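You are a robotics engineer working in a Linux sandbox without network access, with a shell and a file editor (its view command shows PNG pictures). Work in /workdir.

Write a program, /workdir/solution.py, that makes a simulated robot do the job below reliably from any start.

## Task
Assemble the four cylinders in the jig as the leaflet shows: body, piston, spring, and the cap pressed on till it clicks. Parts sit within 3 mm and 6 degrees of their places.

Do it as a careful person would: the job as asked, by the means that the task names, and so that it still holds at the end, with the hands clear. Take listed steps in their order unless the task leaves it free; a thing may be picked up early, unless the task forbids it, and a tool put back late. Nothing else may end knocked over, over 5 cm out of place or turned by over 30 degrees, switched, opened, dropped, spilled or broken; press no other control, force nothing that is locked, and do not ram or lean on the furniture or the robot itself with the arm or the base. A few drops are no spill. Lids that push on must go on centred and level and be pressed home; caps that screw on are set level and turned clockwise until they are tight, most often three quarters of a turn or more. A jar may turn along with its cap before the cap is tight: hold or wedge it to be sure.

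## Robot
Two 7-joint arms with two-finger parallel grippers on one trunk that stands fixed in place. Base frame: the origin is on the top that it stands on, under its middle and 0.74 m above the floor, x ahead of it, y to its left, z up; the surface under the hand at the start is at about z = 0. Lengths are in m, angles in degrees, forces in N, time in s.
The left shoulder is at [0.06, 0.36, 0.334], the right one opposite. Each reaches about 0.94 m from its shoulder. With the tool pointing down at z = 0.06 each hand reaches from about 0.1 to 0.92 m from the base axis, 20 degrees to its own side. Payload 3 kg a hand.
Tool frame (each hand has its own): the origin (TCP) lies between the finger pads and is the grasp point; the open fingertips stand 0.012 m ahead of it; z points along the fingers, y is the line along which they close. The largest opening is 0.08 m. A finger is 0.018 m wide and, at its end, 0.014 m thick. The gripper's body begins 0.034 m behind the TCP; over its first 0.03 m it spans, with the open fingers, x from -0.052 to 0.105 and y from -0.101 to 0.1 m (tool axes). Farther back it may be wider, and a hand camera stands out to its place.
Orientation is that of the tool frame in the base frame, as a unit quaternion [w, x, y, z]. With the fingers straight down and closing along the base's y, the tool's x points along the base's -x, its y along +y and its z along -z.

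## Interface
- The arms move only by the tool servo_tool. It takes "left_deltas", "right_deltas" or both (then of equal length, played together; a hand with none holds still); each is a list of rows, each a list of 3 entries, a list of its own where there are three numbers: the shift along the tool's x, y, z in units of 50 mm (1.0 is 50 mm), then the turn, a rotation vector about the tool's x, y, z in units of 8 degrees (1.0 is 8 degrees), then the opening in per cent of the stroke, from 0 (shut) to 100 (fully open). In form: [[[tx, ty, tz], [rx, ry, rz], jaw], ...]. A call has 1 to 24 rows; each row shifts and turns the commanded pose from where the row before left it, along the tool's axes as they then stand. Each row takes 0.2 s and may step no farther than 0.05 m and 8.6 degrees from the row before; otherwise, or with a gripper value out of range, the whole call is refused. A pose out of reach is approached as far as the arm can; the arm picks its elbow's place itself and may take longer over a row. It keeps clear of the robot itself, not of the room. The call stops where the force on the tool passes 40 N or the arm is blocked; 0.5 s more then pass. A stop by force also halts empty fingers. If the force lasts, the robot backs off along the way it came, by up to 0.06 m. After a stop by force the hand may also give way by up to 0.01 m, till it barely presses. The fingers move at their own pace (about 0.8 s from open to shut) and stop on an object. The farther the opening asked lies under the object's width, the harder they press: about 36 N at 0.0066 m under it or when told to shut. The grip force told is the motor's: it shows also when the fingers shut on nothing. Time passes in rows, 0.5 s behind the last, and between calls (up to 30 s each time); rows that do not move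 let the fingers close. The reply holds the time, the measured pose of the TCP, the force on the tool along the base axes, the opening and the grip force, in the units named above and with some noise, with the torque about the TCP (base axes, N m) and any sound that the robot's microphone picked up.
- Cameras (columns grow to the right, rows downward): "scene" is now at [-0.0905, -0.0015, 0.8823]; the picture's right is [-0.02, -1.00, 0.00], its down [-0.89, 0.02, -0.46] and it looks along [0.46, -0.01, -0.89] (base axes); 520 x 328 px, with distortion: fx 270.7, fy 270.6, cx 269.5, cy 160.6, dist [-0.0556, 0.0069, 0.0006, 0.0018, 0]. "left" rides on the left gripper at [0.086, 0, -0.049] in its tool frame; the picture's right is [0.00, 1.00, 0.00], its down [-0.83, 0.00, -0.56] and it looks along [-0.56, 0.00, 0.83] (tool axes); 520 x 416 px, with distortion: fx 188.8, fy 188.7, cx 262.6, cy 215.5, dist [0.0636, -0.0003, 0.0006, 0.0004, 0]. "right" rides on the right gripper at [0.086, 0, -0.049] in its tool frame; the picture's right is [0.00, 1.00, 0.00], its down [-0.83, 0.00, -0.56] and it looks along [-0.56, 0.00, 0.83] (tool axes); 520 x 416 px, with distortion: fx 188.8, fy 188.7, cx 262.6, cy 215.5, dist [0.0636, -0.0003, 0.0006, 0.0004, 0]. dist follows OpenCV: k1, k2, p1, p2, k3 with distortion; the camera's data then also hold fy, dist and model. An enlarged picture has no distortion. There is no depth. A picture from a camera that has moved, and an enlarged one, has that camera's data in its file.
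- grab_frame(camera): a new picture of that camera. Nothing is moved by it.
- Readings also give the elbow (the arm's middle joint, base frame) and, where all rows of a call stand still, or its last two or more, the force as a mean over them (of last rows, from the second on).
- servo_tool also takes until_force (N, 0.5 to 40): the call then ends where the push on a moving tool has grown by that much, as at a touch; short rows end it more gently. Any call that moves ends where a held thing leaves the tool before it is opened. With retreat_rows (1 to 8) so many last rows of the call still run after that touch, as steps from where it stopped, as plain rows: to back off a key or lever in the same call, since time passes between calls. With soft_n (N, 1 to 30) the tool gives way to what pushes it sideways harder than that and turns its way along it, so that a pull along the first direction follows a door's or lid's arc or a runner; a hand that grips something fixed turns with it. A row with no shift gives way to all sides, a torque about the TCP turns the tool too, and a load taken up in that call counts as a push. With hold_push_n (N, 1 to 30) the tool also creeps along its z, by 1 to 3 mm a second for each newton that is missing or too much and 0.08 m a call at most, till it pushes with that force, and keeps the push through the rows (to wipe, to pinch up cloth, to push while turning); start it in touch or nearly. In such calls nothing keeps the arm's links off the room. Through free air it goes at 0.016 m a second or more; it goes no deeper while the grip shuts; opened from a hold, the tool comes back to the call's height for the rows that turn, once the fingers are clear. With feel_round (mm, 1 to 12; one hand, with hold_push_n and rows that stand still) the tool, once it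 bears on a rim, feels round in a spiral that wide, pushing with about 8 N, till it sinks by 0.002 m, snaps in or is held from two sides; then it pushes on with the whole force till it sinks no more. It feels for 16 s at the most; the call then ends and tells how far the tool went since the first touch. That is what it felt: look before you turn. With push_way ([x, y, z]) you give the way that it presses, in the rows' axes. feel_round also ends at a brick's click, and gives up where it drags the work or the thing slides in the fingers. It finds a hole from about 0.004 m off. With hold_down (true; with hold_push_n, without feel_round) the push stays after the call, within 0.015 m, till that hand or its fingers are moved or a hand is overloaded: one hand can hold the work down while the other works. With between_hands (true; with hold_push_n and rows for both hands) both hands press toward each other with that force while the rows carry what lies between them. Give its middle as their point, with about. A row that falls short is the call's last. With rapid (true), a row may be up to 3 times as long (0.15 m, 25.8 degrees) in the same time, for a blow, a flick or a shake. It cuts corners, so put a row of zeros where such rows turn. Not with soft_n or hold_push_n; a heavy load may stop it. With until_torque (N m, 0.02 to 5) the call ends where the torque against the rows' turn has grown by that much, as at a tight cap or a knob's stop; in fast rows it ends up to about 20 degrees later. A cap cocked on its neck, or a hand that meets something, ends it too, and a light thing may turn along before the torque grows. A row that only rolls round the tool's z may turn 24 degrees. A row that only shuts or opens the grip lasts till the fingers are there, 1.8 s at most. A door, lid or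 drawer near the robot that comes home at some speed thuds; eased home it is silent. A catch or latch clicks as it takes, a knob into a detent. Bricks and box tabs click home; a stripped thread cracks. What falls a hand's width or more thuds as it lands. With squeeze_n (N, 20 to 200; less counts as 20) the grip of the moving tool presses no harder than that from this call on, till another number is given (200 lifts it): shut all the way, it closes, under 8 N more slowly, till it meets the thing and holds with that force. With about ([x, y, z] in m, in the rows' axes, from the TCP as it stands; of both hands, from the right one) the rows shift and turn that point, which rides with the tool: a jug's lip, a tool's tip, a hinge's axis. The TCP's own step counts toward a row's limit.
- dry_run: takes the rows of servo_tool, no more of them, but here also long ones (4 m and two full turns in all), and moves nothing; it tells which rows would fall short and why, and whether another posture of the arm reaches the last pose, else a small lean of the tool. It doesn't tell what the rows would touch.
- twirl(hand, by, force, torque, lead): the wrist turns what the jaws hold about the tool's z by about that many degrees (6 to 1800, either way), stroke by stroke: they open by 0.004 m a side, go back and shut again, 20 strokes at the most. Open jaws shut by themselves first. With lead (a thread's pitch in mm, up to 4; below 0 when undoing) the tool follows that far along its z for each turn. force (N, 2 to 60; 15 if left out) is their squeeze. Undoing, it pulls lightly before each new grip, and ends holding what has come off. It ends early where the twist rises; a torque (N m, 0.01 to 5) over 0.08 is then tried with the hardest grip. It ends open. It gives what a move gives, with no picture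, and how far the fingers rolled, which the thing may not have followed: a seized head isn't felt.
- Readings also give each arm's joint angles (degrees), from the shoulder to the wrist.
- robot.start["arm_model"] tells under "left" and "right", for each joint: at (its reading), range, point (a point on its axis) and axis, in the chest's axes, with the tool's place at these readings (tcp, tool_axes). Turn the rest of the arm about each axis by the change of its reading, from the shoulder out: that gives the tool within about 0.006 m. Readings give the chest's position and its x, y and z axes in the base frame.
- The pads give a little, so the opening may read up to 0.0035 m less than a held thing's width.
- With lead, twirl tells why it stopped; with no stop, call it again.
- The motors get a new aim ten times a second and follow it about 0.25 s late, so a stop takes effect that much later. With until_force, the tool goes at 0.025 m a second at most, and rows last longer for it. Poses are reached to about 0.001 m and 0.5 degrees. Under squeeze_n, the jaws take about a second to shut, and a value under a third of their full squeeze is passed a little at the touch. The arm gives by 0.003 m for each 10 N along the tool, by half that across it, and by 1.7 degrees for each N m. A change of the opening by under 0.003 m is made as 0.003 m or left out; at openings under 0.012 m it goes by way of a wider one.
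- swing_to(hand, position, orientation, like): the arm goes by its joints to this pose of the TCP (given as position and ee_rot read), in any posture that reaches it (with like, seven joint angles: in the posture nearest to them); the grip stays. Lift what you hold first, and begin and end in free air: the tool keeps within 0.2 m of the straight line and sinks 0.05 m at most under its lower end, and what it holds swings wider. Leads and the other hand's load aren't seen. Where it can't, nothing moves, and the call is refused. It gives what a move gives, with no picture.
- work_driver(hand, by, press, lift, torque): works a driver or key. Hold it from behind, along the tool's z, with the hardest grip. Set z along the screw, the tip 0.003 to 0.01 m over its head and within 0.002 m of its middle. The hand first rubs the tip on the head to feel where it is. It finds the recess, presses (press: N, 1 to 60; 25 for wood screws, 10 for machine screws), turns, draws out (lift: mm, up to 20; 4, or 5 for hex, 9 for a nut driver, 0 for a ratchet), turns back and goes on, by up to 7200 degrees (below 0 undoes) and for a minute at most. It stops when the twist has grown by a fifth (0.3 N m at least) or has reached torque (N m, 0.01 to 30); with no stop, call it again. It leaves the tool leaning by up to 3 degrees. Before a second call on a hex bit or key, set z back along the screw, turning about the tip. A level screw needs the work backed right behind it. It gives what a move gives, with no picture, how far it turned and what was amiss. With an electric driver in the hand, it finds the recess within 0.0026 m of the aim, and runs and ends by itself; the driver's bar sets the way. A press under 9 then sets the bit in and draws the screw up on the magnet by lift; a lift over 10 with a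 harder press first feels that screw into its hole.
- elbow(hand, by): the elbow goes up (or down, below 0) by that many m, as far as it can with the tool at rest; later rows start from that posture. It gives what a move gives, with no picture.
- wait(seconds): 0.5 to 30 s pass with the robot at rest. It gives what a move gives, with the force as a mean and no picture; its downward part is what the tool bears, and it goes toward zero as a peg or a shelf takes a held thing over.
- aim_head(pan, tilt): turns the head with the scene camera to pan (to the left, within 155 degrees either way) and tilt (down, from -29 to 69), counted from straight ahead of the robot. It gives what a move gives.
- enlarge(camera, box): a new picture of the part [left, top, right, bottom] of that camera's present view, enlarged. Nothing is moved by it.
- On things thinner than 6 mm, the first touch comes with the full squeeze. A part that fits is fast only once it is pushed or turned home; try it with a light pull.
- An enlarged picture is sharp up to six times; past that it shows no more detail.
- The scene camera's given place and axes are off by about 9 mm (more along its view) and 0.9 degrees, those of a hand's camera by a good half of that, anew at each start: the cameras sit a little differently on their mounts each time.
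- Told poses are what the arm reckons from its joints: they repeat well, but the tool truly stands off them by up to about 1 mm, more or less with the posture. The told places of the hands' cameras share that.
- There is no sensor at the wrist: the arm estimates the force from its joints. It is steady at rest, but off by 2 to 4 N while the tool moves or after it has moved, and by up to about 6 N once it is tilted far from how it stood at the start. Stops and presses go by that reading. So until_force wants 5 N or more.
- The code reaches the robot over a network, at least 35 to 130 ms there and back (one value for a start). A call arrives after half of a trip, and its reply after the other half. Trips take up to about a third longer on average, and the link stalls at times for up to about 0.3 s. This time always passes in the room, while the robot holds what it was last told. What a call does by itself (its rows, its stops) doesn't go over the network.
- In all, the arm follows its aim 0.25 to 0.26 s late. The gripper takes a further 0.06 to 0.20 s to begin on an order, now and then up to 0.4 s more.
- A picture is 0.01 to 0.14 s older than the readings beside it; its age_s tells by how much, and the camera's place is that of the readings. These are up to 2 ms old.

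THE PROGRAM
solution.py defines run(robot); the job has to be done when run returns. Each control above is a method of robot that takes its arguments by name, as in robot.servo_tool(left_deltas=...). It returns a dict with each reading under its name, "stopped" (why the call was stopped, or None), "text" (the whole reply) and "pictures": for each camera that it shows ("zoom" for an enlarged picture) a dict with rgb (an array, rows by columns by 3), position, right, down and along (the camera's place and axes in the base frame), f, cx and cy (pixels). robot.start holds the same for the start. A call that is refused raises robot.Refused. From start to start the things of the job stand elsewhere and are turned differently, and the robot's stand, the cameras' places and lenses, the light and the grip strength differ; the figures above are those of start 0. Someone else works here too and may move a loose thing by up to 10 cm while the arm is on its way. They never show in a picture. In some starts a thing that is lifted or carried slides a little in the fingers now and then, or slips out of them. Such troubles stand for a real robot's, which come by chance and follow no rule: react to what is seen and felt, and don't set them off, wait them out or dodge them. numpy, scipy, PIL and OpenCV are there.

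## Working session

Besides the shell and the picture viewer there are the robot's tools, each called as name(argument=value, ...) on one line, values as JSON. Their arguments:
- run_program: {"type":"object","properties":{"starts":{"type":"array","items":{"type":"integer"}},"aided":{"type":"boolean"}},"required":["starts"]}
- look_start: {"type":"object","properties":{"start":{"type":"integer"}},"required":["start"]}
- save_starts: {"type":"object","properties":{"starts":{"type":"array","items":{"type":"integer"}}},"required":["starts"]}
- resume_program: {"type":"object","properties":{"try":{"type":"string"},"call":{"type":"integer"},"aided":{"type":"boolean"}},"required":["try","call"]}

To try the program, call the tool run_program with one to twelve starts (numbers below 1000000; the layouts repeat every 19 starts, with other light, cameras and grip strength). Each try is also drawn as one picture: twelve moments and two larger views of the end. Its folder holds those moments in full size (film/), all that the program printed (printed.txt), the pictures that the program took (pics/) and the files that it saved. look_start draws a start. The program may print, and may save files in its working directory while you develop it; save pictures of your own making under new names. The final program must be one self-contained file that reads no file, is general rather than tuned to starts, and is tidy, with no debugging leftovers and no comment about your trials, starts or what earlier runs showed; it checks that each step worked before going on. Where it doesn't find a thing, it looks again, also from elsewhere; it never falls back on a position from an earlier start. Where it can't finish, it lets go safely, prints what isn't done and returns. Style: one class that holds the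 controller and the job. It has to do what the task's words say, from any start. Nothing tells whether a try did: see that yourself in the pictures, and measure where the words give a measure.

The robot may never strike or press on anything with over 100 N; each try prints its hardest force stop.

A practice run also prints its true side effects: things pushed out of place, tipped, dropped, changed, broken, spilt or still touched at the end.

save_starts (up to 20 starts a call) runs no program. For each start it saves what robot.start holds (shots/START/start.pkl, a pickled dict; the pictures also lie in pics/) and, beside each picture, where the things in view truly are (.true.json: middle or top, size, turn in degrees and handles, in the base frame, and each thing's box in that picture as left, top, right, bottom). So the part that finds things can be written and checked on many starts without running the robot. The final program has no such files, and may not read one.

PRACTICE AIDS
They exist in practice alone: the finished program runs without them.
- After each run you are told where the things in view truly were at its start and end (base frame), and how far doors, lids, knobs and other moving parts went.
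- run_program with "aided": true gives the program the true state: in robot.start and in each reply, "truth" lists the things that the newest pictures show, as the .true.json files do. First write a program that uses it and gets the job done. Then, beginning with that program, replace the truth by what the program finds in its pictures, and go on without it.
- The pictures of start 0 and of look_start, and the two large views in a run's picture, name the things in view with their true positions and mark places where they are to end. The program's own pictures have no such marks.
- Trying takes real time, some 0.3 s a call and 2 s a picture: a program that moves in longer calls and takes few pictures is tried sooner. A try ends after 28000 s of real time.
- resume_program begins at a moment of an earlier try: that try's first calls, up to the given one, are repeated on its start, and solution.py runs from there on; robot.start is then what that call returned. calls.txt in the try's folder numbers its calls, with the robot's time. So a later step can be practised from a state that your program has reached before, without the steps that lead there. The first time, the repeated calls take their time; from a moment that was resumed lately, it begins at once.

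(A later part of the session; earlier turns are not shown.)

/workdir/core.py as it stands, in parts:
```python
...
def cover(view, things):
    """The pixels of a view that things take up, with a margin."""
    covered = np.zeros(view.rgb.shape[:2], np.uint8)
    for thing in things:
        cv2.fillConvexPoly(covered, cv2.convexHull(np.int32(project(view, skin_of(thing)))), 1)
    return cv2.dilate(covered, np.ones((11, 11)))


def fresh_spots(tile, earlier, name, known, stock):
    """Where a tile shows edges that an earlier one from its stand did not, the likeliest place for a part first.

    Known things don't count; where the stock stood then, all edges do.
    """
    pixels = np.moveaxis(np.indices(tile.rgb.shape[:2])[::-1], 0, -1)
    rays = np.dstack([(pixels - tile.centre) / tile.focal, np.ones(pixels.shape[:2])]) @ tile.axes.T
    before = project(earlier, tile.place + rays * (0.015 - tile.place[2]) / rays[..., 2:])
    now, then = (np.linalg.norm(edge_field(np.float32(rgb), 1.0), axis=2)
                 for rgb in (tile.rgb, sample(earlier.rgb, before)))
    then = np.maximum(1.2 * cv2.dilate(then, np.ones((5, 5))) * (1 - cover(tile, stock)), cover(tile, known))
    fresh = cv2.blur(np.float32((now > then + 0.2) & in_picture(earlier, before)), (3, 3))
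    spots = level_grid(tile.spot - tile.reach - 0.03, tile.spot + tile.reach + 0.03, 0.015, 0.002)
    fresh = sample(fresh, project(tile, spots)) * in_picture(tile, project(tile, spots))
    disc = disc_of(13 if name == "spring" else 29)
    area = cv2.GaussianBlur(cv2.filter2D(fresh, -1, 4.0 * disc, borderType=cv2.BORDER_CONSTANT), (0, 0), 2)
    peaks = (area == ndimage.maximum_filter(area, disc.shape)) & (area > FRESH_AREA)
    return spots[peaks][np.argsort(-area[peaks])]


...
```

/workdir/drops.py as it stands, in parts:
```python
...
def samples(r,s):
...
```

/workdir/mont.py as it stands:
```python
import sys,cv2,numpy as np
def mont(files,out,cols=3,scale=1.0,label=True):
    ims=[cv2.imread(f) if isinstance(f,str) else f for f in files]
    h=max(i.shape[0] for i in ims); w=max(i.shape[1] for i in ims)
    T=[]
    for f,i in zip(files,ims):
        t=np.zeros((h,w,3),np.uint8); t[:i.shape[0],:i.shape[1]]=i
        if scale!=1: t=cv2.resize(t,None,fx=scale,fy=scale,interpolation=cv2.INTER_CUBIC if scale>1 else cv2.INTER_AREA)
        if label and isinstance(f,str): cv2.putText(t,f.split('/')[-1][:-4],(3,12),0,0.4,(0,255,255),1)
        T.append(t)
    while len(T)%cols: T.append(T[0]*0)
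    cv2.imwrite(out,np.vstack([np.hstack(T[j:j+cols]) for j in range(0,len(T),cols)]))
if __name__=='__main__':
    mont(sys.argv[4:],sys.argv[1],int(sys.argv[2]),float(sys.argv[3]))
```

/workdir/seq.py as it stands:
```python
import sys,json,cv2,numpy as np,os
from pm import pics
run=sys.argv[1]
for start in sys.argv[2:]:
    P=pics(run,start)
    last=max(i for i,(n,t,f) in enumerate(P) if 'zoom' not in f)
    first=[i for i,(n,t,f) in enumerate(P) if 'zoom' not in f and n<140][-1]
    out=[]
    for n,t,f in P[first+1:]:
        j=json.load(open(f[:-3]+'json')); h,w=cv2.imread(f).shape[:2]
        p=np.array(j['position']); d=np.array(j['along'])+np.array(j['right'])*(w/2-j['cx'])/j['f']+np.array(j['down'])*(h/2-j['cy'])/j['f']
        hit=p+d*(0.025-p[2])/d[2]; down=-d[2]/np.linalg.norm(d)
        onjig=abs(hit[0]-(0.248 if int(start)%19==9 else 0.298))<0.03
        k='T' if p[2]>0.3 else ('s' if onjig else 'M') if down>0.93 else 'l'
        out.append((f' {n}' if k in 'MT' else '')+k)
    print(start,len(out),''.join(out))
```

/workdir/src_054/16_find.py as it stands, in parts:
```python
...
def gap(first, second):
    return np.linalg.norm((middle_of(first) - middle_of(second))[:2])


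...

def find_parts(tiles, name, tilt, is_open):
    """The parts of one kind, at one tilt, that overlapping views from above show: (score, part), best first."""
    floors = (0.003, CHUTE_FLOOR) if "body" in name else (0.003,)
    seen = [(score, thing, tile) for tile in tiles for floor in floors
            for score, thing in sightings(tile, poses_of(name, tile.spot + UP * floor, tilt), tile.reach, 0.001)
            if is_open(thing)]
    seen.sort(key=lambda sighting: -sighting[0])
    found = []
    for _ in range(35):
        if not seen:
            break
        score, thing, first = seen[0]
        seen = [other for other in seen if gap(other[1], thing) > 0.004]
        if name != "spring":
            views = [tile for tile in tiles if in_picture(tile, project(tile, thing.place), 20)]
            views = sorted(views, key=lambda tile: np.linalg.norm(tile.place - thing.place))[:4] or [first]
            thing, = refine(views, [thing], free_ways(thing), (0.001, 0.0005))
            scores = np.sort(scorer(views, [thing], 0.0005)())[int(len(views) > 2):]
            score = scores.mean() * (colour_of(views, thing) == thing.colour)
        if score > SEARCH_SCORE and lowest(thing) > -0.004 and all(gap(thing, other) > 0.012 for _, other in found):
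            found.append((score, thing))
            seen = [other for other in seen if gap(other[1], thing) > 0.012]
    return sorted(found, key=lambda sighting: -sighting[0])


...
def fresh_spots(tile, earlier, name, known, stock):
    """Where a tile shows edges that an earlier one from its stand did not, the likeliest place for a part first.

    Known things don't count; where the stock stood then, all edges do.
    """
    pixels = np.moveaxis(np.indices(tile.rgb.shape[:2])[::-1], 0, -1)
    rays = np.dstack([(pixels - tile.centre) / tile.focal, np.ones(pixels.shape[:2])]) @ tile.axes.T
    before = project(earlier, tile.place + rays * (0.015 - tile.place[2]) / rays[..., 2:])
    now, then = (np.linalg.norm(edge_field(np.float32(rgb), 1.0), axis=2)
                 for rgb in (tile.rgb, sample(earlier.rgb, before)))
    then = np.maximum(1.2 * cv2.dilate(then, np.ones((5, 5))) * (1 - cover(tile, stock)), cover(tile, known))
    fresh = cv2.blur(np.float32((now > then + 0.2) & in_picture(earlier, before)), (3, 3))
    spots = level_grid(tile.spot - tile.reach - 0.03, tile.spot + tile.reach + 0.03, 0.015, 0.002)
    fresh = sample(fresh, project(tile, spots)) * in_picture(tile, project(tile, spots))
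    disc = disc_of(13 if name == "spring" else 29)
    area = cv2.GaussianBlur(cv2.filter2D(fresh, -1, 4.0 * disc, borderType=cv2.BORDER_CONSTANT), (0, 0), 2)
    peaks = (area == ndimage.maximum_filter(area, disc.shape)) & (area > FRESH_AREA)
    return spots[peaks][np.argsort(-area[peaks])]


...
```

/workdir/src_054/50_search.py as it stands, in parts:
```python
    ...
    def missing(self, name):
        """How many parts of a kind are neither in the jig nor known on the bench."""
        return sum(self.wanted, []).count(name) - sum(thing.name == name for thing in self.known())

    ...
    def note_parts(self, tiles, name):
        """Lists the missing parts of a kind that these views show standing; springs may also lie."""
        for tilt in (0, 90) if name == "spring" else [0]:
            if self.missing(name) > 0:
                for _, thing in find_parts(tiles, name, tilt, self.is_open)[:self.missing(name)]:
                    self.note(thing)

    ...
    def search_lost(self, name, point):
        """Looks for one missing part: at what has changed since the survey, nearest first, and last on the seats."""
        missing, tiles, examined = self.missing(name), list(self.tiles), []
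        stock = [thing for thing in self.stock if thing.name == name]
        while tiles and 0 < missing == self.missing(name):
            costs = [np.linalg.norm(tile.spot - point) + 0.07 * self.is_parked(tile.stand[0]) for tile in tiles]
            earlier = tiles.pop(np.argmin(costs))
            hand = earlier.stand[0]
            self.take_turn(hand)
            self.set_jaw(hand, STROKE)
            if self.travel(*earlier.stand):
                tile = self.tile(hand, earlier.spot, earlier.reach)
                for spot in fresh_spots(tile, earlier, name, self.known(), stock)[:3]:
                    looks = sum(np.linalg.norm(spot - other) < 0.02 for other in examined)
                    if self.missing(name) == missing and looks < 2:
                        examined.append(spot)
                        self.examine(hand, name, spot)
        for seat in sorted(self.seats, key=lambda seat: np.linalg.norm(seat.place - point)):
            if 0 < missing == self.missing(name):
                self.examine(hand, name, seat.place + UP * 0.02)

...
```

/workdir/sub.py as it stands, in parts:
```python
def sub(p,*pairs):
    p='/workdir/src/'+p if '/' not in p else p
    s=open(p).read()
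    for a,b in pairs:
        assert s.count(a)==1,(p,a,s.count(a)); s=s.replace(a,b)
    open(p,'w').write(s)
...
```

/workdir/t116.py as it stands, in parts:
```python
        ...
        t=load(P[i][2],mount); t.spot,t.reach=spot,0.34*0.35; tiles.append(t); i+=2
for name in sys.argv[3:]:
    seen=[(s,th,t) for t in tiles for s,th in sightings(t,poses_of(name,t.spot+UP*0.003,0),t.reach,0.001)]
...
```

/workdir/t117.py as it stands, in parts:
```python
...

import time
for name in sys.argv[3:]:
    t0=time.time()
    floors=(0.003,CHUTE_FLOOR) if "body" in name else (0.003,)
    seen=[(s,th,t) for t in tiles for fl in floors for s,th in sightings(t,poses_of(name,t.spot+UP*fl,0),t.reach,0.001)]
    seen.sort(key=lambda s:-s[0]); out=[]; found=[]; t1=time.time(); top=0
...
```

```bash
cd /workdir; cat t84.py; cat drops.py; ls -d runs/030_* runs/029_*
```

```text
import new3
from new3 import *
from mont import mont
src=open('new3.py').read().split('def cover')[0].replace("    return sorted(","    view.edges=edges\n    return sorted("); exec(src)
R={**pickle.load(open('a.pkl','rb')),**pickle.load(open('b.pkl','rb'))}; ims=[]
for s,k,j in [(112,6,0),(110,7,1),(113,11,0),(115,3,0),(114,11,0),(108,4,0)]:
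    D=samples(30,s); d=D[k]; known=list(d.parts); old,new=d.pairs[j]
    P=fresh_spots(new,old,known,[t for t in d.stock if t.name==d.name]); im=bgr(new)
    im[new.edges>0.25]=(0,255,0)
    for m,p in P[:4]: cv2.putText(im,f'{m*1e3:.0f}',tuple(np.int32(project(new,p))),0,0.6,(0,0,255),2)
    cv2.circle(im,tuple(np.int32(project(new,d.at))),50,(255,255,0),1); ims.append(im)
mont(ims,'o.png',3)
from rl import *
def samples(r,s):
    L=load(run_dir(r,s)); M={l['hand']:l['mount'] for l in L if l.get('note') and 'mount' in l}
    P={l['n']:l for l in L if 'pic' in l}
    def view(n,t=None):
        v=make_view(P[n]['pic'],M[P[n]['cam']]); v.l=P[n]
        if t: v.spot,v.reach,v.stand=t['spot'],t['reach'],t['stand']
        return v
    S=[l for l in L if 'tiles' in l][0]; T={t['n']:t for t in S['tiles']}; out=[]
    J={l['hand']:l['jig'] for l in L if l.get('note') and 'jig' in l}
    for l in L:
        if 'drop' in l:
            d=SimpleNamespace(s=s,name=l['drop'],truth=l['truth'],aim=l['aim'],parts=l['parts'],stock=S['parts'],seats=S['seats'],bench=np.float32(S['bench']),jig=J['left'],n=l['n'])
            d.pairs=[(view(o,T[o]),view(t['n'],t)) for o,t in l['news']]; d.views=[view(n) for n in l['views']]
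            for v in d.views[::-1]:
                t=nearest(v.l,make_thing(d.name,d.truth['centre']))
                if t: d.truth=t; break
            d.at=np.array(d.truth['centre']); out.append(d)
    return out
runs/029_start100
runs/029_start101
runs/029_start102
runs/029_start103
runs/029_start104
runs/029_start105
runs/029_start106
runs/029_start107
runs/030_start108
runs/030_start109
runs/030_start110
runs/030_start111
runs/030_start112
runs/030_start113
runs/030_start114
runs/030_start115
```

```bash
cd /workdir; cat > t120.py <<'E'
from drops import *
import inspect
src=inspect.getsource(core.fresh_spots)
old="then = np.maximum(1.2 * cv2.dilate(then, np.ones((5, 5))) * (1 - cover(tile, stock)), cover(tile, known))"
assert old in src
exec(src.replace("def fresh_spots","def fresh2").replace(old,"then = 1.2 * cv2.dilate(then, np.ones((5, 5))); then = np.maximum(np.where(cover(tile, stock), np.median(then), then), cover(tile, known))"))
from collections import Counter
tot={k:Counter() for k in ('old','same','all')}
for s in range(108,116):
    for k,d in enumerate(samples(30,s)):
        res={}
        for key,f,stock in (('old',fresh_spots,[t for t in d.stock if t.name==d.name]),('same',fresh2,[t for t in d.stock if t.name==d.name]),('all',fresh2,d.stock)):
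            hit=False
            for o,n in d.pairs:
                P=f(n,o,d.name,d.parts,stock)[:3]; near=[np.linalg.norm((p-d.at)[:2])<0.02 for p in P]
                hit|=any(near); tot[key]['false']+=len(near)-sum(near); tot[key]['pairhit']+=any(near); tot[key]['pairs']+=1
            tot[key]['hit']+=hit; tot[key]['n']+=1; res[key]=hit
        if not all(res.values()): print(s,k,d.name,d.at,res)
print(tot)
E
python3 t120.py
```

```text
108 11 spring [ 0.001 -0.161  0.007] {'old': False, 'same': False, 'all': False}
109 5 black body [0.358 0.232 0.066] {'old': False, 'same': False, 'all': False}
109 10 red body [0.347 0.071 0.02 ] {'old': True, 'same': True, 'all': False}
112 12 black piston [ 0.292 -0.21   0.024] {'old': False, 'same': True, 'all': True}
113 9 cap [ 0.318 -0.291  0.009] {'old': False, 'same': False, 'all': False}
{'old': Counter({'pairs': 294, 'false': np.int64(237), 'pairhit': 224, 'n': 99, 'hit': 95}), 'same': Counter({'pairs': 294, 'pairhit': 227, 'false': np.int64(184), 'n': 99, 'hit': 96}), 'all': Counter({'pairs': 294, 'pairhit': 226, 'false': np.int64(194), 'n': 99, 'hit': 95})}
```

```bash
cd /workdir; sed -i "s/('all',fresh2,d.stock)/('all',fresh2,[t for t in d.stock if t.name.split()[-1]==d.name.split()[-1]])/" t120.py; python3 t120.py
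```

```text
108 11 spring [ 0.001 -0.161  0.007] {'old': False, 'same': False, 'all': False}
109 5 black body [0.358 0.232 0.066] {'old': False, 'same': False, 'all': False}
112 12 black piston [ 0.292 -0.21   0.024] {'old': False, 'same': True, 'all': True}
113 9 cap [ 0.318 -0.291  0.009] {'old': False, 'same': False, 'all': False}
{'old': Counter({'pairs': 294, 'false': np.int64(237), 'pairhit': 224, 'n': 99, 'hit': 95}), 'same': Counter({'pairs': 294, 'pairhit': 227, 'false': np.int64(184), 'n': 99, 'hit': 96}), 'all': Counter({'pairs': 294, 'pairhit': 227, 'false': np.int64(183), 'n': 99, 'hit': 96})}
```

```bash
cd /workdir; (for s in 343 339 335; do python3 t117.py 55 $s "black body" "red body" "silver body" cap; done > a.txt 2>&1 &  for s in 340 336 332; do python3 t117.py 55 $s "black body" "red body" "silver body" cap; done > b.txt 2>&1; wait); cat a.txt b.txt
```

```text
343 black body #1 0.65>0.69 #3 0.61>0.66 | best other 0.33 n=34 3s+4s
343 red body #1 0.70>0.67 | best other 0.00 n=56 1s+7s
343 silver body #0 0.70>0.76 | best other 0.43 n=53 1s+6s
343 cap #0 0.74>0.68 #1 0.73>0.71 #2 0.70>0.72 #3 0.70>0.70 | best other 0.00 n=17 1s+2s
339 black body #0 0.84>0.85 #1 0.81>0.77 | best other 0.24 n=40 3s+6s
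339 red body #3 0.69>0.72 | best other 0.00 n=62 1s+7s
339 silver body #2 0.75>0.79 #7 0.51>0.45 | best other 0.45 n=59 1s+7s
339 cap #0 0.81>0.67 #1 0.79>0.75 #2 0.74>0.74 #3 0.70>0.68 | best other 0.00 n=23 1s+3s
335 black body #0 0.81>0.79 #1 0.75>0.80 | best other 0.00 n=41 3s+6s
335 red body #2 0.69>0.70 | best other 0.00 n=55 1s+7s
335 silver body #1 0.71>0.77 #17 0.42>0.45 | best other 0.43 n=51 1s+6s
335 cap #0 0.72>0.69 #1 0.71>0.67 #2 0.71>0.65 #3 0.70>0.69 | best other 0.00 n=23 1s+3s
340 black body #0 0.76>0.78 #1 0.73>0.73 | best other 0.00 n=38 3s+5s
340 red body #3 0.69>0.69 | best other 0.00 n=60 1s+7s
340 silver body #1 0.74>0.75 #12 0.47>0.46 #20 0.41>0.45 | best other 0.44 n=57 1s+7s
340 cap #0 0.78>0.77 #1 0.76>0.72 #2 0.72>0.72 #3 0.71>0.66 | best other 0.00 n=21 1s+2s
336 black body #2 0.59>0.62 #3 0.57>0.65 | best other 0.34 n=41 3s+5s
336 red body #1 0.67>0.68 | best other 0.00 n=64 1s+7s
336 silver body #0 0.71>0.79 | best other 0.41 n=63 1s+7s
336 cap #0 0.79>0.76 #1 0.71>0.71 #2 0.70>0.72 #3 0.69>0.68 | best other 0.00 n=19 1s+2s
332 black body #0 0.83>0.83 #1 0.79>0.80 | best other 0.00 n=41 3s+5s
332 red body #2 0.77>0.78 | best other 0.00 n=51 1s+6s
332 silver body #3 0.72>0.78 #22 0.43>0.46 #27 0.40>0.46 | best other 0.45 n=48 1s+6s
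332 cap #0 0.76>0.64 #1 0.71>0.67 #2 0.70>0.66 #3 0.69>0.59 | best other 0.00 n=17 1s+2s
```

```bash
cd /workdir; python3 - <<'E'
from sub import sub
sub('16_find.py',
('''def find_parts(tiles, name, tilt, is_open):
    """The parts of one kind, at one tilt, that overlapping views from above show: (score, part), best first."""
''','''def find_parts(tiles, name, tilt, is_open, count):
    """Up to so many parts of one kind, at one tilt, that overlapping views from above show, the plainest first."""
'''),
('''    for _ in range(35):
        if not seen:
            break
''','''    for weighed in range(150):
        if not seen or weighed >= 35 and len(found) >= count:
            break
'''),
('''            seen = [other for other in seen if gap(other[1], thing) > 0.012]
    return sorted(found, key=lambda sighting: -sighting[0])
''','''            seen = [other for other in seen if gap(other[1], thing) > 0.012]
    return [thing for _, thing in sorted(found, key=lambda sighting: -sighting[0])[:count]]
'''),
('''    Known things don't count; where the stock stood then, all edges do.
''','''    Known things don't count; where the stock stood then, all edges do that stand out from the picture's grain.
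'''),
('''    then = np.maximum(1.2 * cv2.dilate(then, np.ones((5, 5))) * (1 - cover(tile, stock)), cover(tile, known))
''','''    then = 1.2 * cv2.dilate(then, np.ones((5, 5)))
    then = np.maximum(np.where(cover(tile, stock), np.median(then), then), cover(tile, known))
'''))
sub('50_search.py',
('''                for _, thing in find_parts(tiles, name, tilt, self.is_open)[:self.missing(name)]:
''','''                for thing in find_parts(tiles, name, tilt, self.is_open, self.missing(name)):
'''),
('''        stock = [thing for thing in self.stock if thing.name == name]
''','''        stock = [thing for thing in self.stock if thing.name.split()[-1] == name.split()[-1]]
'''))
E
./build.sh; python3 lint.py; awk 'length>120' solution.py | wc -l; diff final_054.py solution.py; python3 - <<'E'
s=open('/workdir/t116.py').read()
s=s[:s.index("for name in sys.argv[3:]")]+'''
import time
for name,n in (("silver piston",2),("black piston",2),("cap",4),("black body",2),("spring",4)):
    t0=time.time(); print(name,[np.round(t.place*1e3).tolist() for t in find_parts(tiles,name,0,lambda t:True,n)],round(time.time()-t0))
'''
open('/workdir/t121.py','w').write(s)
E
python3 t121.py 55 343
```

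```text
unused method __init__
unused func run
attrs never read []
0
777,778c777,778
< def find_parts(tiles, name, tilt, is_open):
<     """The parts of one kind, at one tilt, that overlapping views from above show: (score, part), best first."""
---
> def find_parts(tiles, name, tilt, is_open, count):
>     """Up to so many parts of one kind, at one tilt, that overlapping views from above show, the plainest first."""
785,786c785,786
<     for _ in range(35):
<         if not seen:
---
>     for weighed in range(150):
>         if not seen or weighed >= 35 and len(found) >= count:
799c799
<     return sorted(found, key=lambda sighting: -sighting[0])
---
>     return [thing for _, thing in sorted(found, key=lambda sighting: -sighting[0])[:count]]
813c813
<     Known things don't count; where the stock stood then, all edges do.
---
>     Known things don't count; where the stock stood then, all edges do that stand out from the picture's grain.
820c820,821
<     then = np.maximum(1.2 * cv2.dilate(then, np.ones((5, 5))) * (1 - cover(tile, stock)), cover(tile, known))
---
>     then = 1.2 * cv2.dilate(then, np.ones((5, 5)))
>     then = np.maximum(np.where(cover(tile, stock), np.median(then), then), cover(tile, known))
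1516c1517
<                 for _, thing in find_parts(tiles, name, tilt, self.is_open)[:self.missing(name)]:
---
>                 for thing in find_parts(tiles, name, tilt, self.is_open, self.missing(name)):
1536c1537
<         stock = [thing for thing in self.stock if thing.name == name]
---
>         stock = [thing for thing in self.stock if thing.name.split()[-1] == name.split()[-1]]
silver piston [[296.0, -156.0, 5.0], [356.0, -155.0, 6.0]] 10
black piston [[236.0, -157.0, 4.0], [416.0, -155.0, 3.0]] 4
cap [[319.0, -278.0, 5.0], [386.0, -281.0, 4.0], [182.0, -271.0, 3.0], [250.0, -275.0, 4.0]] 3
black body [[464.0, 402.0, 4.0], [368.0, 280.0, 28.0]] 6
spring [[514.0, 33.0, 3.0], [175.0, 5.0, 3.0]] 2
```

```bash
cd /workdir; cp solution.py final_056.py; rm -rf src_056; cp -r src src_056
```

```text
(no output)
```

run_program(starts=[344,345,346,347,348,349,350,351,352,353,354,355])

```text
start 344: the program ran to its end; ended at 1195 s after 757 calls; force stops 0; side effects: none; picture: runs/056_start344/film.png
truly, at the start (base frame, m): black cylinder body middle [0.368, -0.02, 0.041], turned -90.0 degrees; small silver piston middle [0.428, -0.44, 0.024], turned -89.0 degrees; return spring middle [0.437, 0.095, 0.01], turned -91.0 degrees; red cylinder body middle [0.405, 0.117, 0.017], turned -91.0 degrees; large black piston middle [0.308, -0.442, 0.024], turned -89.0 degrees; silver cylinder body middle [0.261, 0.119, 0.017], turned -91.0 degrees; large black piston middle [0.488, -0.44, 0.024], turned -89.0 degrees; return spring middle [0.483, -0.168, 0.007], turned 33.0 degrees; black cylinder body middle [0.333, 0.118, 0.017], turned -91.0 degrees; small silver piston middle [0.368, -0.441, 0.024], turned -89.0 degrees; return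 spring middle [0.507, -0.661, 0.007], turned 70.0 degrees; blue end cap middle [0.232, -0.559, 0.01], turned -98.0 degrees; blue end cap middle [0.299, -0.568, 0.01], turned -98.0 degrees; blue end cap middle [0.367, -0.577, 0.01], turned -98.0 degrees; blue end cap middle [0.434, -0.586, 0.01], turned -98.0 degrees; long green tray middle [0.398, -0.441, 0.005], turned -89.0 degrees
truly, at the end (base frame, m): black cylinder body middle [0.299, -0.118, 0.027], turned -105.0 degrees; return spring middle [0.298, -0.323, 0.029], turned 67.0 degrees; red cylinder body middle [0.298, -0.186, 0.027], turned -76.0 degrees; silver cylinder body middle [0.298, -0.254, 0.027], turned -105.0 degrees; small silver piston middle [0.298, -0.322, 0.037], turned -53.0 degrees; blue end cap middle [0.299, -0.118, 0.043], turned -7.0 degrees; blue end cap middle [0.299, -0.185, 0.043], turned -22.0 degrees; blue end cap middle [0.298, -0.254, 0.042], turned -37.0 degrees; blue end cap middle [0.298, -0.322, 0.042], turned -54.0 degrees

start 345: the program ran to its end; ended at 783 s after 499 calls; force stops 0; side effects: none; picture: runs/056_start345/film.png
truly, at the start (base frame, m): black cylinder body middle [0.368, 0.18, 0.041], turned -90.0 degrees; small silver piston middle [0.318, -0.262, 0.024], turned -98.0 degrees; return spring middle [0.49, 0.386, 0.007], turned -73.0 degrees; red cylinder body middle [0.406, 0.308, 0.017], turned -96.0 degrees; large black piston middle [0.2, -0.244, 0.024], turned -98.0 degrees; silver cylinder body middle [0.263, 0.322, 0.017], turned -96.0 degrees; large black piston middle [0.378, -0.271, 0.024], turned -98.0 degrees; return spring middle [0.464, -0.088, 0.007], turned -82.0 degrees; black cylinder body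 middle [0.334, 0.315, 0.017], turned -96.0 degrees; small silver piston middle [0.259, -0.253, 0.024], turned -98.0 degrees; blue end cap middle [0.272, -0.403, 0.01], turned -93.0 degrees; blue end cap middle [0.34, -0.407, 0.01], turned -93.0 degrees; blue end cap middle [0.408, -0.411, 0.01], turned -93.0 degrees; blue end cap middle [0.476, -0.415, 0.01], turned -93.0 degrees; leaflet middle [0.642, -0.08, 0.133], turned -90.0 degrees; pressure gauge middle [0.473, 0.437, 0.027], turned -90.0 degrees
truly, at the end (base frame, m): black cylinder body middle [0.298, 0.082, 0.027], turned -75.0 degrees; small silver piston middle [0.297, -0.123, 0.037], turned -108.0 degrees; return spring middle [0.297, -0.122, 0.029], turned 154.0 degrees; red cylinder body middle [0.298, 0.014, 0.027], turned -110.0 degrees; silver cylinder body middle [0.298, -0.055, 0.027], turned -77.0 degrees; return spring middle [0.299, -0.054, 0.029], turned -112.0 degrees; black cylinder body middle [0.298, -0.122, 0.027], turned -52.0 degrees; return spring middle [0.298, 0.081, 0.029], turned 30.0 degrees; blue end cap middle [0.299, 0.082, 0.043], turned -138.0 degrees; blue end cap middle [0.298, 0.014, 0.043], turned 179.0 degrees; blue end cap middle [0.299, -0.055, 0.043], turned 161.0 degrees; blue end cap middle [0.298, -0.123, 0.043], turned -18.0 degrees

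start 346: the program ran to its end; ended at 850 s after 530 calls; force stops 0; side effects: none; picture: runs/056_start346/film.png
truly, at the start (base frame, m): black cylinder body middle [0.368, 0.23, 0.041], turned -90.0 degrees; small silver piston middle [0.346, -0.186, 0.024], turned -85.0 degrees; red cylinder body middle [0.361, 0.339, 0.017], turned -108.0 degrees; large black piston middle [0.227, -0.196, 0.024], turned -85.0 degrees; return spring middle [0.506, 0.133, 0.007], turned 158.0 degrees; silver cylinder body middle [0.223, 0.382, 0.017], turned -108.0 degrees; large black piston middle [0.406, -0.181, 0.024], turned -85.0 degrees; black cylinder body middle [0.292, 0.36, 0.017], turned -108.0 degrees; small silver piston middle [0.287, -0.191, 0.024], turned -85.0 degrees; return spring middle [0.446, -0.216, 0.017], turned -48.0 degrees; blue end cap middle [0.286, -0.318, 0.01], turned -101.0 degrees; blue end cap middle [0.352, -0.331, 0.01], turned -101.0 degrees; blue end cap middle [0.419, -0.344, 0.01], turned -101.0 degrees; blue end cap middle [0.486, -0.357, 0.01], turned -101.0 degrees; leaflet middle [0.647, -0.027, 0.133], turned -91.0 degrees; pressure gauge middle [0.473, 0.487, 0.027], turned -90.0 degrees
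truly, at the end (base frame, m): black cylinder body middle [0.298, 0.132, 0.027], turned -74.0 degrees; return spring middle [0.298, 0.062, 0.029], turned 9.0 degrees; red cylinder body middle [0.298, 0.063, 0.027], turned 174.0 degrees; return spring middle [0.298, -0.004, 0.029], turned 173.0 degrees; silver cylinder body middle [0.298, -0.004, 0.027], turned -77.0 degrees; return spring middle [0.3, 0.132, 0.029], turned 175.0 degrees; black cylinder body middle [0.298, -0.072, 0.027], turned -77.0 degrees; small silver piston middle [0.298, -0.072, 0.037], turned -70.0 degrees; blue end cap middle [0.299, 0.132, 0.043], turned -162.0 degrees; blue end cap middle [0.298, 0.064, 0.043], turned -87.0 degrees; blue end cap middle [0.297, -0.004, 0.043], turned 3.0 degrees; blue end cap middle [0.298, -0.072, 0.043], turned -102.0 degrees

start 347: the program ran to its end; ended at 931 s after 562 calls; force stops 0; side effects: none; picture: runs/056_start347/film.png
truly, at the start (base frame, m): black cylinder body middle [0.388, 0.181, 0.043], turned 93.0 degrees; small silver piston middle [0.404, -0.262, 0.024], turned -90.0 degrees; red cylinder body middle [0.469, 0.305, 0.017], turned -80.0 degrees; large black piston middle [0.284, -0.261, 0.024], turned -90.0 degrees; return spring middle [0.484, -0.006, 0.007], turned 131.0 degrees; silver cylinder body middle [0.327, 0.28, 0.017], turned -80.0 degrees; large black piston middle [0.464, -0.262, 0.024], turned -90.0 degrees; return spring middle [0.575, -0.365, 0.007], turned 88.0 degrees; black cylinder body middle [0.398, 0.292, 0.017], turned -80.0 degrees; small silver piston middle [0.344, -0.261, 0.024], turned -90.0 degrees; blue end cap middle [0.316, -0.39, 0.01], turned -89.0 degrees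; blue end cap middle [0.384, -0.389, 0.01], turned -89.0 degrees; blue end cap middle [0.452, -0.387, 0.01], turned -89.0 degrees; blue end cap middle [0.52, -0.386, 0.01], turned -89.0 degrees; pressure gauge middle [0.473, 0.437, 0.027], turned -90.0 degrees; leaflet middle [0.642, -0.08, 0.133], turned -90.0 degrees
truly, at the end (base frame, m): black cylinder body middle [0.298, 0.082, 0.027], turned 66.0 degrees; small silver piston middle [0.298, -0.121, 0.037], turned -61.0 degrees; return spring middle [0.297, 0.082, 0.029], turned 119.0 degrees; red cylinder body middle [0.298, 0.014, 0.027], turned -16.0 degrees; return spring middle [0.297, 0.014, 0.029], turned 131.0 degrees; silver cylinder body middle [0.298, -0.054, 0.027], turned -126.0 degrees; large black piston middle [0.299, -0.055, 0.037], turned -62.0 degrees; black cylinder body middle [0.298, -0.122, 0.027], turned -112.0 degrees; blue end cap middle [0.298, 0.082, 0.043], turned -150.0 degrees; blue end cap middle [0.298, 0.014, 0.043], turned -180.0 degrees; blue end cap middle [0.299, -0.054, 0.043], turned -74.0 degrees; blue end cap middle [0.298, -0.122, 0.043], turned -74.0 degrees

start 348: the program ran to its end; ended at 868 s after 545 calls; force stops 0; side effects: none; picture: runs/056_start348/film.png
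truly, at the start (base frame, m): black cylinder body middle [0.375, 0.281, 0.041], turned -85.0 degrees; small silver piston middle [0.339, -0.136, 0.024], turned -80.0 degrees; red cylinder body middle [0.444, 0.42, 0.017], turned -68.0 degrees; large black piston middle [0.221, -0.157, 0.024], turned -80.0 degrees; return spring middle [0.515, 0.184, 0.007], turned -172.0 degrees; silver cylinder body middle [0.31, 0.366, 0.017], turned -68.0 degrees; large black piston middle [0.398, -0.126, 0.024], turned -80.0 degrees; return spring middle [0.467, -0.059, 0.007], turned -96.0 degrees; black cylinder body middle [0.377, 0.393, 0.017], turned -68.0 degrees; small silver piston middle [0.28, -0.147, 0.024], turned -80.0 degrees; blue end cap middle [0.232, -0.309, 0.01], turned -81.0 degrees; blue end cap middle [0.299, -0.298, 0.01], turned -81.0 degrees; blue end cap middle [0.366, -0.287, 0.01], turned -81.0 degrees; blue end cap middle [0.434, -0.276, 0.01], turned -81.0 degrees; leaflet middle [0.646, 0.026, 0.133], turned -92.0 degrees; pressure gauge middle [0.473, 0.537, 0.027], turned -90.0 degrees
truly, at the end (base frame, m): black cylinder body middle [0.298, 0.182, 0.027], turned -70.0 degrees; return spring middle [0.296, -0.022, 0.029], turned -140.0 degrees; red cylinder body middle [0.298, 0.113, 0.027], turned -125.0 degrees; return spring middle [0.297, 0.113, 0.029], turned -165.0 degrees; silver cylinder body middle [0.298, 0.047, 0.027], turned -24.0 degrees; return spring middle [0.298, 0.046, 0.029], turned -142.0 degrees; black cylinder body middle [0.298, -0.022, 0.027], turned -39.0 degrees; small silver piston middle [0.297, -0.022, 0.037], turned -64.0 degrees; return spring middle [0.298, 0.182, 0.029], turned 41.0 degrees; blue end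 cap middle [0.297, -0.022, 0.043], turned -72.0 degrees; blue end cap middle [0.298, 0.113, 0.042], turned -111.0 degrees; blue end cap middle [0.298, 0.182, 0.042], turned 129.0 degrees; blue end cap middle [0.298, 0.047, 0.042], turned -36.0 degrees

start 349: the program ran to its end; ended at 856 s after 516 calls; force stops 0; side effects: none; picture: runs/056_start349/film.png
truly, at the start (base frame, m): black cylinder body middle [0.368, 0.18, 0.041], turned -90.0 degrees; small silver piston middle [0.33, -0.215, 0.024], turned -84.0 degrees; red cylinder body middle [0.458, 0.327, 0.017], turned -90.0 degrees; large black piston middle [0.211, -0.227, 0.024], turned -84.0 degrees; return spring middle [0.536, 0.281, 0.007], turned -65.0 degrees; silver cylinder body middle [0.314, 0.327, 0.017], turned -90.0 degrees; large black piston middle [0.39, -0.21, 0.024], turned -84.0 degrees; black cylinder body middle [0.386, 0.327, 0.017], turned -90.0 degrees; small silver piston middle [0.271, -0.221, 0.024], turned -84.0 degrees; blue end cap middle [0.288, -0.359, 0.01], turned -91.0 degrees; blue end cap middle [0.356, -0.36, 0.01], turned -91.0 degrees; blue end cap middle [0.424, -0.362, 0.01], turned -91.0 degrees; blue end cap middle [0.492, -0.363, 0.01], turned -91.0 degrees; leaflet middle [0.634, -0.082, 0.133], turned -89.0 degrees; pressure gauge middle [0.473, 0.437, 0.027], turned -90.0 degrees; long grey tray middle [0.386, 0.327, 0.005], turned -90.0 degrees
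truly, at the end (base frame, m): black cylinder body middle [0.298, 0.082, 0.027], turned -135.0 degrees; return spring middle [0.296, 0.014, 0.029], turned 139.0 degrees; red cylinder body middle [0.298, 0.014, 0.027], turned -148.0 degrees; return spring middle [0.299, -0.123, 0.029], turned 176.0 degrees; silver cylinder body middle [0.298, -0.054, 0.027], turned 60.0 degrees; large black piston middle [0.297, 0.014, 0.037], turned -70.0 degrees; return spring middle [0.297, 0.081, 0.029], turned -80.0 degrees; black cylinder body middle [0.298, -0.122, 0.027], turned 91.0 degrees; small silver piston middle [0.298, -0.123, 0.037], turned -85.0 degrees; blue end cap middle [0.298, 0.082, 0.042], turned -120.0 degrees; blue end cap middle [0.298, 0.014, 0.043], turned -9.0 degrees; blue end cap middle [0.298, -0.055, 0.043], turned -61.0 degrees; blue end cap middle [0.298, -0.123, 0.043], turned -75.0 degrees

start 350: the program ran to its end; ended at 922 s after 559 calls; force stops 0; side effects: none; picture: runs/056_start350/film.png
truly, at the start (base frame, m): black cylinder body middle [0.368, 0.23, 0.041], turned -90.0 degrees; small silver piston middle [0.426, -0.205, 0.024], turned -94.0 degrees; red cylinder body middle [0.431, 0.362, 0.017], turned -95.0 degrees; large black piston middle [0.307, -0.196, 0.024], turned -94.0 degrees; return spring middle [0.486, 0.268, 0.011], turned 65.0 degrees; silver cylinder body middle [0.287, 0.375, 0.017], turned -95.0 degrees; large black piston middle [0.486, -0.21, 0.024], turned -94.0 degrees; return spring middle [0.418, 0.146, 0.007], turned -122.0 degrees; black cylinder body middle [0.359, 0.369, 0.017], turned -95.0 degrees; small silver piston middle [0.367, -0.201, 0.024], turned -94.0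 degrees; return spring middle [0.37, -0.061, 0.007], turned -100.0 degrees; blue end cap middle [0.271, -0.335, 0.01], turned -101.0 degrees; blue end cap middle [0.338, -0.348, 0.01], turned -101.0 degrees; blue end cap middle [0.405, -0.361, 0.01], turned -101.0 degrees; blue end cap middle [0.471, -0.374, 0.01], turned -101.0 degrees; leaflet middle [0.642, -0.03, 0.133], turned -90.0 degrees
truly, at the end (base frame, m): black cylinder body middle [0.298, 0.132, 0.027], turned -104.0 degrees; small silver piston middle [0.298, -0.073, 0.037], turned -76.0 degrees; return spring middle [0.298, 0.063, 0.029], turned -23.0 degrees; red cylinder body middle [0.298, 0.064, 0.027], turned -156.0 degrees; silver cylinder body middle [0.298, -0.005, 0.027], turned -61.0 degrees; return spring middle [0.299, 0.131, 0.029], turned -136.0 degrees; black cylinder body middle [0.298, -0.072, 0.027], turned -110.0 degrees; return spring middle [0.299, -0.072, 0.029], turned -9.0 degrees; blue end cap middle [0.299, 0.133, 0.043], turned -117.0 degrees; blue end cap middle [0.298, 0.064, 0.042], turned -11.0 degrees; blue end cap middle [0.298, -0.005, 0.043], turned -89.0 degrees; blue end cap middle [0.298, -0.072, 0.042], turned -116.0 degrees

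start 351: the program ran to its end; ended at 845 s after 511 calls; force stops 0; side effects: none; picture: runs/056_start351/film.png
truly, at the start (base frame, m): black cylinder body middle [0.318, 0.28, 0.041], turned -90.0 degrees; small silver piston middle [0.31, -0.155, 0.024], turned -90.0 degrees; return spring middle [0.389, -0.056, 0.007], turned 129.0 degrees; red cylinder body middle [0.456, 0.389, 0.017], turned -91.0 degrees; large black piston middle [0.19, -0.155, 0.024], turned -90.0 degrees; silver cylinder body middle [0.312, 0.391, 0.017], turned -91.0 degrees; large black piston middle [0.37, -0.154, 0.024], turned -90.0 degrees; return spring middle [0.446, 0.102, 0.007], turned 20.0 degrees; black cylinder body middle [0.384, 0.39, 0.017], turned -91.0 degrees; small silver piston middle [0.25, -0.155, 0.024], turned -90.0 degrees; blue end cap middle [0.212, -0.305, 0.01], turned -81.0 degrees; blue end cap middle [0.279, -0.294, 0.01], turned -81.0 degrees; blue end cap middle [0.347, -0.284, 0.01], turned -81.0 degrees; blue end cap middle [0.414, -0.274, 0.01], turned -81.0 degrees; leaflet middle [0.592, 0.02, 0.133], turned -90.0 degrees; pressure gauge middle [0.423, 0.537, 0.027], turned -90.0 degrees
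truly, at the end (base frame, m): black cylinder body middle [0.247, 0.182, 0.027], turned -74.0 degrees; small silver piston middle [0.248, -0.021, 0.037], turned -74.0 degrees; return spring middle [0.247, 0.047, 0.029], turned 113.0 degrees; red cylinder body middle [0.247, 0.114, 0.027], turned -180.0 degrees; return spring middle [0.247, 0.183, 0.029], turned 179.0 degrees; silver cylinder body middle [0.248, 0.047, 0.027], turned 14.0 degrees; large black piston middle [0.248, 0.047, 0.037], turned 75.0 degrees; return spring middle [0.248, -0.02, 0.029], turned 7.0 degrees; black cylinder body middle [0.248, -0.021, 0.027], turned 171.0 degrees; return spring middle [0.248, 0.114, 0.029], turned -110.0 degrees; blue end cap middle [0.248, 0.047, 0.042], turned -126.0 degrees; blue end cap middle [0.247, 0.114, 0.042], turned -67.0 degrees; blue end cap middle [0.247, 0.182, 0.042], turned -81.0 degrees; blue end cap middle [0.248, -0.021, 0.043], turned -36.0 degrees

start 352: the program ran to its end; ended at 827 s after 520 calls; force stops 0; side effects: none; picture: runs/056_start352/film.png
truly, at the start (base frame, m): black cylinder body middle [0.368, 0.28, 0.041], turned -90.0 degrees; small silver piston middle [0.402, -0.134, 0.024], turned -85.0 degrees; red cylinder body middle [0.404, 0.429, 0.017], turned -84.0 degrees; large black piston middle [0.283, -0.145, 0.024], turned -85.0 degrees; silver cylinder body middle [0.261, 0.414, 0.017], turned -84.0 degrees; large black piston middle [0.462, -0.129, 0.024], turned -85.0 degrees; return spring middle [0.485, -0.067, 0.007], turned -156.0 degrees; black cylinder body middle [0.332, 0.421, 0.017], turned -84.0 degrees; small silver piston middle [0.343, -0.139, 0.024], turned -85.0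 degrees; blue end cap middle [0.22, -0.279, 0.01], turned -110.0 degrees; blue end cap middle [0.284, -0.302, 0.01], turned -110.0 degrees; blue end cap middle [0.348, -0.326, 0.01], turned -110.0 degrees; blue end cap middle [0.412, -0.349, 0.01], turned -110.0 degrees; leaflet middle [0.642, 0.02, 0.133], turned -90.0 degrees; pressure gauge middle [0.473, 0.537, 0.027], turned -90.0 degrees; spring holder middle [0.413, 0.08, 0.009], turned -90.0 degrees
truly, at the end (base frame, m): black cylinder body middle [0.298, 0.182, 0.027], turned -60.0 degrees; small silver piston middle [0.298, -0.023, 0.037], turned -55.0 degrees; return spring middle [0.298, 0.183, 0.029], turned -117.0 degrees; red cylinder body middle [0.297, 0.114, 0.027], turned -145.0 degrees; return spring middle [0.297, 0.046, 0.029], turned -29.0 degrees; silver cylinder body middle [0.298, 0.046, 0.027], turned -39.0 degrees; return spring middle [0.298, -0.024, 0.029], turned -53.0 degrees; black cylinder body middle [0.298, -0.022, 0.027], turned -25.0 degrees; blue end cap middle [0.298, 0.183, 0.043], turned -66.0 degrees; blue end cap middle [0.297, 0.114, 0.043], turned 93.0 degrees; blue end cap middle [0.298, 0.046, 0.043], turned -109.0 degrees; blue end cap middle [0.298, -0.023, 0.043], turned -109.0 degrees

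start 353: the program ran to its end; ended at 804 s after 516 calls; force stops 0; side effects: none; picture: runs/056_start353/film.png
truly, at the start (base frame, m): black cylinder body middle [0.375, 0.276, 0.041], turned -89.0 degrees; small silver piston middle [0.335, -0.144, 0.024], turned -90.0 degrees; red cylinder body middle [0.499, 0.418, 0.017], turned -81.0 degrees; large black piston middle [0.215, -0.143, 0.024], turned -90.0 degrees; silver cylinder body middle [0.357, 0.396, 0.017], turned -81.0 degrees; large black piston middle [0.395, -0.144, 0.024], turned -90.0 degrees; return spring middle [0.458, -0.135, 0.007], turned -73.0 degrees; black cylinder body middle [0.428, 0.407, 0.017], turned -81.0 degrees; small silver piston middle [0.275, -0.144, 0.024], turned -90.0 degrees; return spring middle [0.355, 0.077, 0.007], turned 41.0 degrees; blue end cap middle [0.202, -0.276, 0.01], turned -110.0 degrees; blue end cap middle [0.266, -0.3, 0.01], turned -110.0 degrees; blue end cap middle [0.33, -0.323, 0.01], turned -110.0 degrees; blue end cap middle [0.394, -0.346, 0.01], turned -110.0 degrees; leaflet middle [0.639, 0.031, 0.133], turned -89.0 degrees; pressure gauge middle [0.473, 0.537, 0.027], turned -90.0 degrees
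truly, at the end (base frame, m): black cylinder body middle [0.298, 0.182, 0.027], turned -104.0 degrees; small silver piston middle [0.297, -0.022, 0.037], turned -90.0 degrees; return spring middle [0.299, 0.113, 0.029], turned -146.0 degrees; red cylinder body middle [0.297, 0.114, 0.027], turned -156.0 degrees; silver cylinder body middle [0.299, 0.046, 0.027], turned -144.0 degrees; black cylinder body middle [0.297, -0.022, 0.027], turned -96.0 degrees; return spring middle [0.297, 0.182, 0.029], turned 25.0 degrees; blue end cap middle [0.298, 0.182, 0.043], turned -110.0 degrees; blue end cap middle [0.297, 0.114, 0.042], turned 131.0 degrees; blue end cap middle [0.299, 0.045, 0.043], turned -65.0 degrees; blue end cap middle [0.297, -0.022, 0.042], turned -65.0 degrees

start 354: the program ran to its end; ended at 2068 s after 1482 calls; force stops 0; side effects: none; picture: runs/056_start354/film.png
truly, at the start (base frame, m): black cylinder body middle [0.368, 0.08, 0.041], turned -90.0 degrees; small silver piston middle [0.396, -0.308, 0.024], turned -83.0 degrees; return spring middle [0.488, -0.178, 0.007], turned -169.0 degrees; red cylinder body middle [0.387, 0.221, 0.017], turned -73.0 degrees; large black piston middle [0.277, -0.322, 0.024], turned -83.0 degrees; silver cylinder body middle [0.249, 0.179, 0.017], turned -73.0 degrees; large black piston middle [0.456, -0.3, 0.024], turned -83.0 degrees; black cylinder body middle [0.318, 0.2, 0.017], turned -73.0 degrees; small silver piston middle [0.337, -0.315, 0.024], turned -83.0 degrees; return spring middle [0.479, -0.103, 0.007], turned -103.0 degrees; blue end cap middle [0.279, -0.528, 0.01], turned -68.0 degrees; blue end cap middle [0.342, -0.502, 0.01], turned -68.0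 degrees; blue end cap middle [0.405, -0.476, 0.01], turned -68.0 degrees; leaflet middle [0.642, -0.18, 0.133], turned -90.0 degrees; spring holder middle [0.413, -0.12, 0.009], turned -90.0 degrees; pressure gauge middle [0.473, 0.337, 0.027], turned -90.0 degrees
truly, at the end (base frame, m): black cylinder body middle [0.298, -0.018, 0.027], turned -104.0 degrees; small silver piston middle [0.298, -0.222, 0.037], turned -48.0 degrees; return spring middle [0.297, -0.222, 0.029], turned 179.0 degrees; red cylinder body middle [0.025, 0.251, 0.02], turned 98.0 degrees; return spring middle [0.298, -0.017, 0.029], turned 172.0 degrees; silver cylinder body middle [0.298, -0.154, 0.027], turned -88.0 degrees; large black piston middle [0.456, -0.3, 0.024], turned -83.0 degrees; return spring middle [0.171, 0.092, 0.007], turned 87.0 degrees; black cylinder body middle [0.298, -0.222, 0.027], turned -103.0 degrees; return spring middle [0.298, -0.155, 0.029], turned -134.0 degrees; blue end cap middle [0.298, -0.222, 0.042], turned 13.0 degrees; blue end cap middle [0.298, -0.154, 0.043], turned -7.0 degrees; blue end cap middle [0.297, -0.017, 0.043], turned -8.0 degrees; blue end cap middle [0.372, -0.085, 0.011], turned -103.0 degrees
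Not done: cylinder 2 from the left lacks red body, black piston, spring, cap.

start 355: the program ran to its end; ended at 856 s after 535 calls; force stops 0; side effects: none; picture: runs/056_start355/film.png
truly, at the start (base frame, m): black cylinder body middle [0.368, 0.28, 0.041], turned -90.0 degrees; small silver piston middle [0.406, -0.13, 0.024], turned -95.0 degrees; return spring middle [0.3, 0.254, 0.007], turned -166.0 degrees; red cylinder body middle [0.377, 0.43, 0.017], turned -93.0 degrees; large black piston middle [0.286, -0.12, 0.024], turned -95.0 degrees; large black piston middle [0.466, -0.134, 0.024], turned -95.0 degrees; return spring middle [0.49, 0.112, 0.007], turned 164.0 degrees; black cylinder body middle [0.305, 0.434, 0.017], turned -93.0 degrees; small silver piston middle [0.346, -0.125, 0.024], turned -95.0 degrees; blue end cap middle [0.227, -0.285, 0.01], turned -84.0 degrees; blue end cap middle [0.295, -0.278, 0.01], turned -84.0 degrees; blue end cap middle [0.363, -0.271, 0.01], turned -84.0 degrees; blue end cap middle [0.43, -0.263, 0.01], turned -84.0 degrees; leaflet middle [0.64, 0.029, 0.133], turned -89.0 degrees; pressure gauge middle [0.473, 0.537, 0.027], turned -90.0 degrees; green air coupling middle [0.473, 0.593, 0.027], turned -90.0 degrees
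truly, at the end (base frame, m): black cylinder body middle [0.298, 0.182, 0.027], turned -76.0 degrees; small silver piston middle [0.298, -0.022, 0.037], turned -65.0 degrees; return spring middle [0.299, 0.182, 0.029], turned -171.0 degrees; red cylinder body middle [0.298, 0.114, 0.027], turned -80.0 degrees; return spring middle [0.299, -0.022, 0.029], turned 32.0 degrees; silver cylinder body middle [0.298, 0.046, 0.027], turned -170.0 degrees; return spring middle [0.296, 0.114, 0.029], turned -137.0 degrees; black cylinder body middle [0.298, -0.022, 0.027], turned -168.0 degrees; blue end cap middle [0.298, -0.022, 0.043], turned -117.0 degrees; blue end cap middle [0.298, 0.114, 0.043], turned 97.0 degrees; blue end cap middle [0.298, 0.182, 0.043], turned 21.0 degrees; blue end cap middle [0.298, 0.046, 0.042], turned -39.0 degrees
```

```bash
cd /workdir; python3 seq.py 56 354 | cut -c1-700; python3 pm.py 56 354 140 215 6; sed -n 140,175p runs/056_start354/calls.txt | tr '\n' ';'
```

```text
354 506  122Msll 140Mslll 167T 170T 176T 181T 184T 186Mlll 195T 200T 203T 206T 208Mlll 220T 223T 226T 229T 232T 235T 239T 242T 245T 248T 251T 255T 258T 261T 264Tslllslllslllslll 306T 307T 309Ml 312T 313T 315T 316T 318T 319T 321Ml 324T 325T 327Ml 330T 331T 333Ml 341Ml 344T 345T 349M 350M 352Ml 355T 356T 358T 359T 361Ml 364T 365T 367M 368M 370Ml 373T 374T 376Ml 379Ml 382T 383T 386T 390T 395T 398T 400Mlll 409T 412T 418T 423T 426T 429T 432T 438T 441T 443Mlll 452T 455T 458T 461T 465T 468T 471T 474T 477T 480T 484Tslllslllslllslll 521T 522T 524T 525T 527T 528T 530T 531T 533T 534T 536T 537T 539T 540T 542T 543T 545T 546T 548T 549T 553T 554T 556T 557T 561T 562T 564T 565T 567T 568T 570T 571T 573T 574T 
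140 183.7 s enlarge;141 185.5 s servo_tool;142 187.3 s servo_tool;143 188.7 s servo_tool;144 192.3 s servo_tool;145 194.1 s servo_tool;146 195.6 s servo_tool;147 198.6 s servo_tool;148 198.7 s enlarge;149 200.1 s servo_tool;150 205.8 s swing_to;151 207.0 s servo_tool;152 208.9 s servo_tool;153 210.4 s servo_tool;154 210.5 s enlarge;155 211.9 s servo_tool;156 215.4 s swing_to;157 217.0 s servo_tool;158 217.1 s enlarge;159 218.7 s servo_tool;160 221.2 s swing_to;161 222.6 s servo_tool;162 222.6 s enlarge;163 223.9 s servo_tool;164 225.3 s servo_tool;165 229.4 s swing_to;166 230.6 s servo_tool;167 230.7 s enlarge;168 232.0 s servo_tool;169 233.4 s servo_tool;170 233.5 s enlarge;171 234.8 s servo_tool;172 237.3 s swing_to;173 238.5 s servo_tool;174 239.7 s servo_tool;175 244.1 s servo_tool;
```

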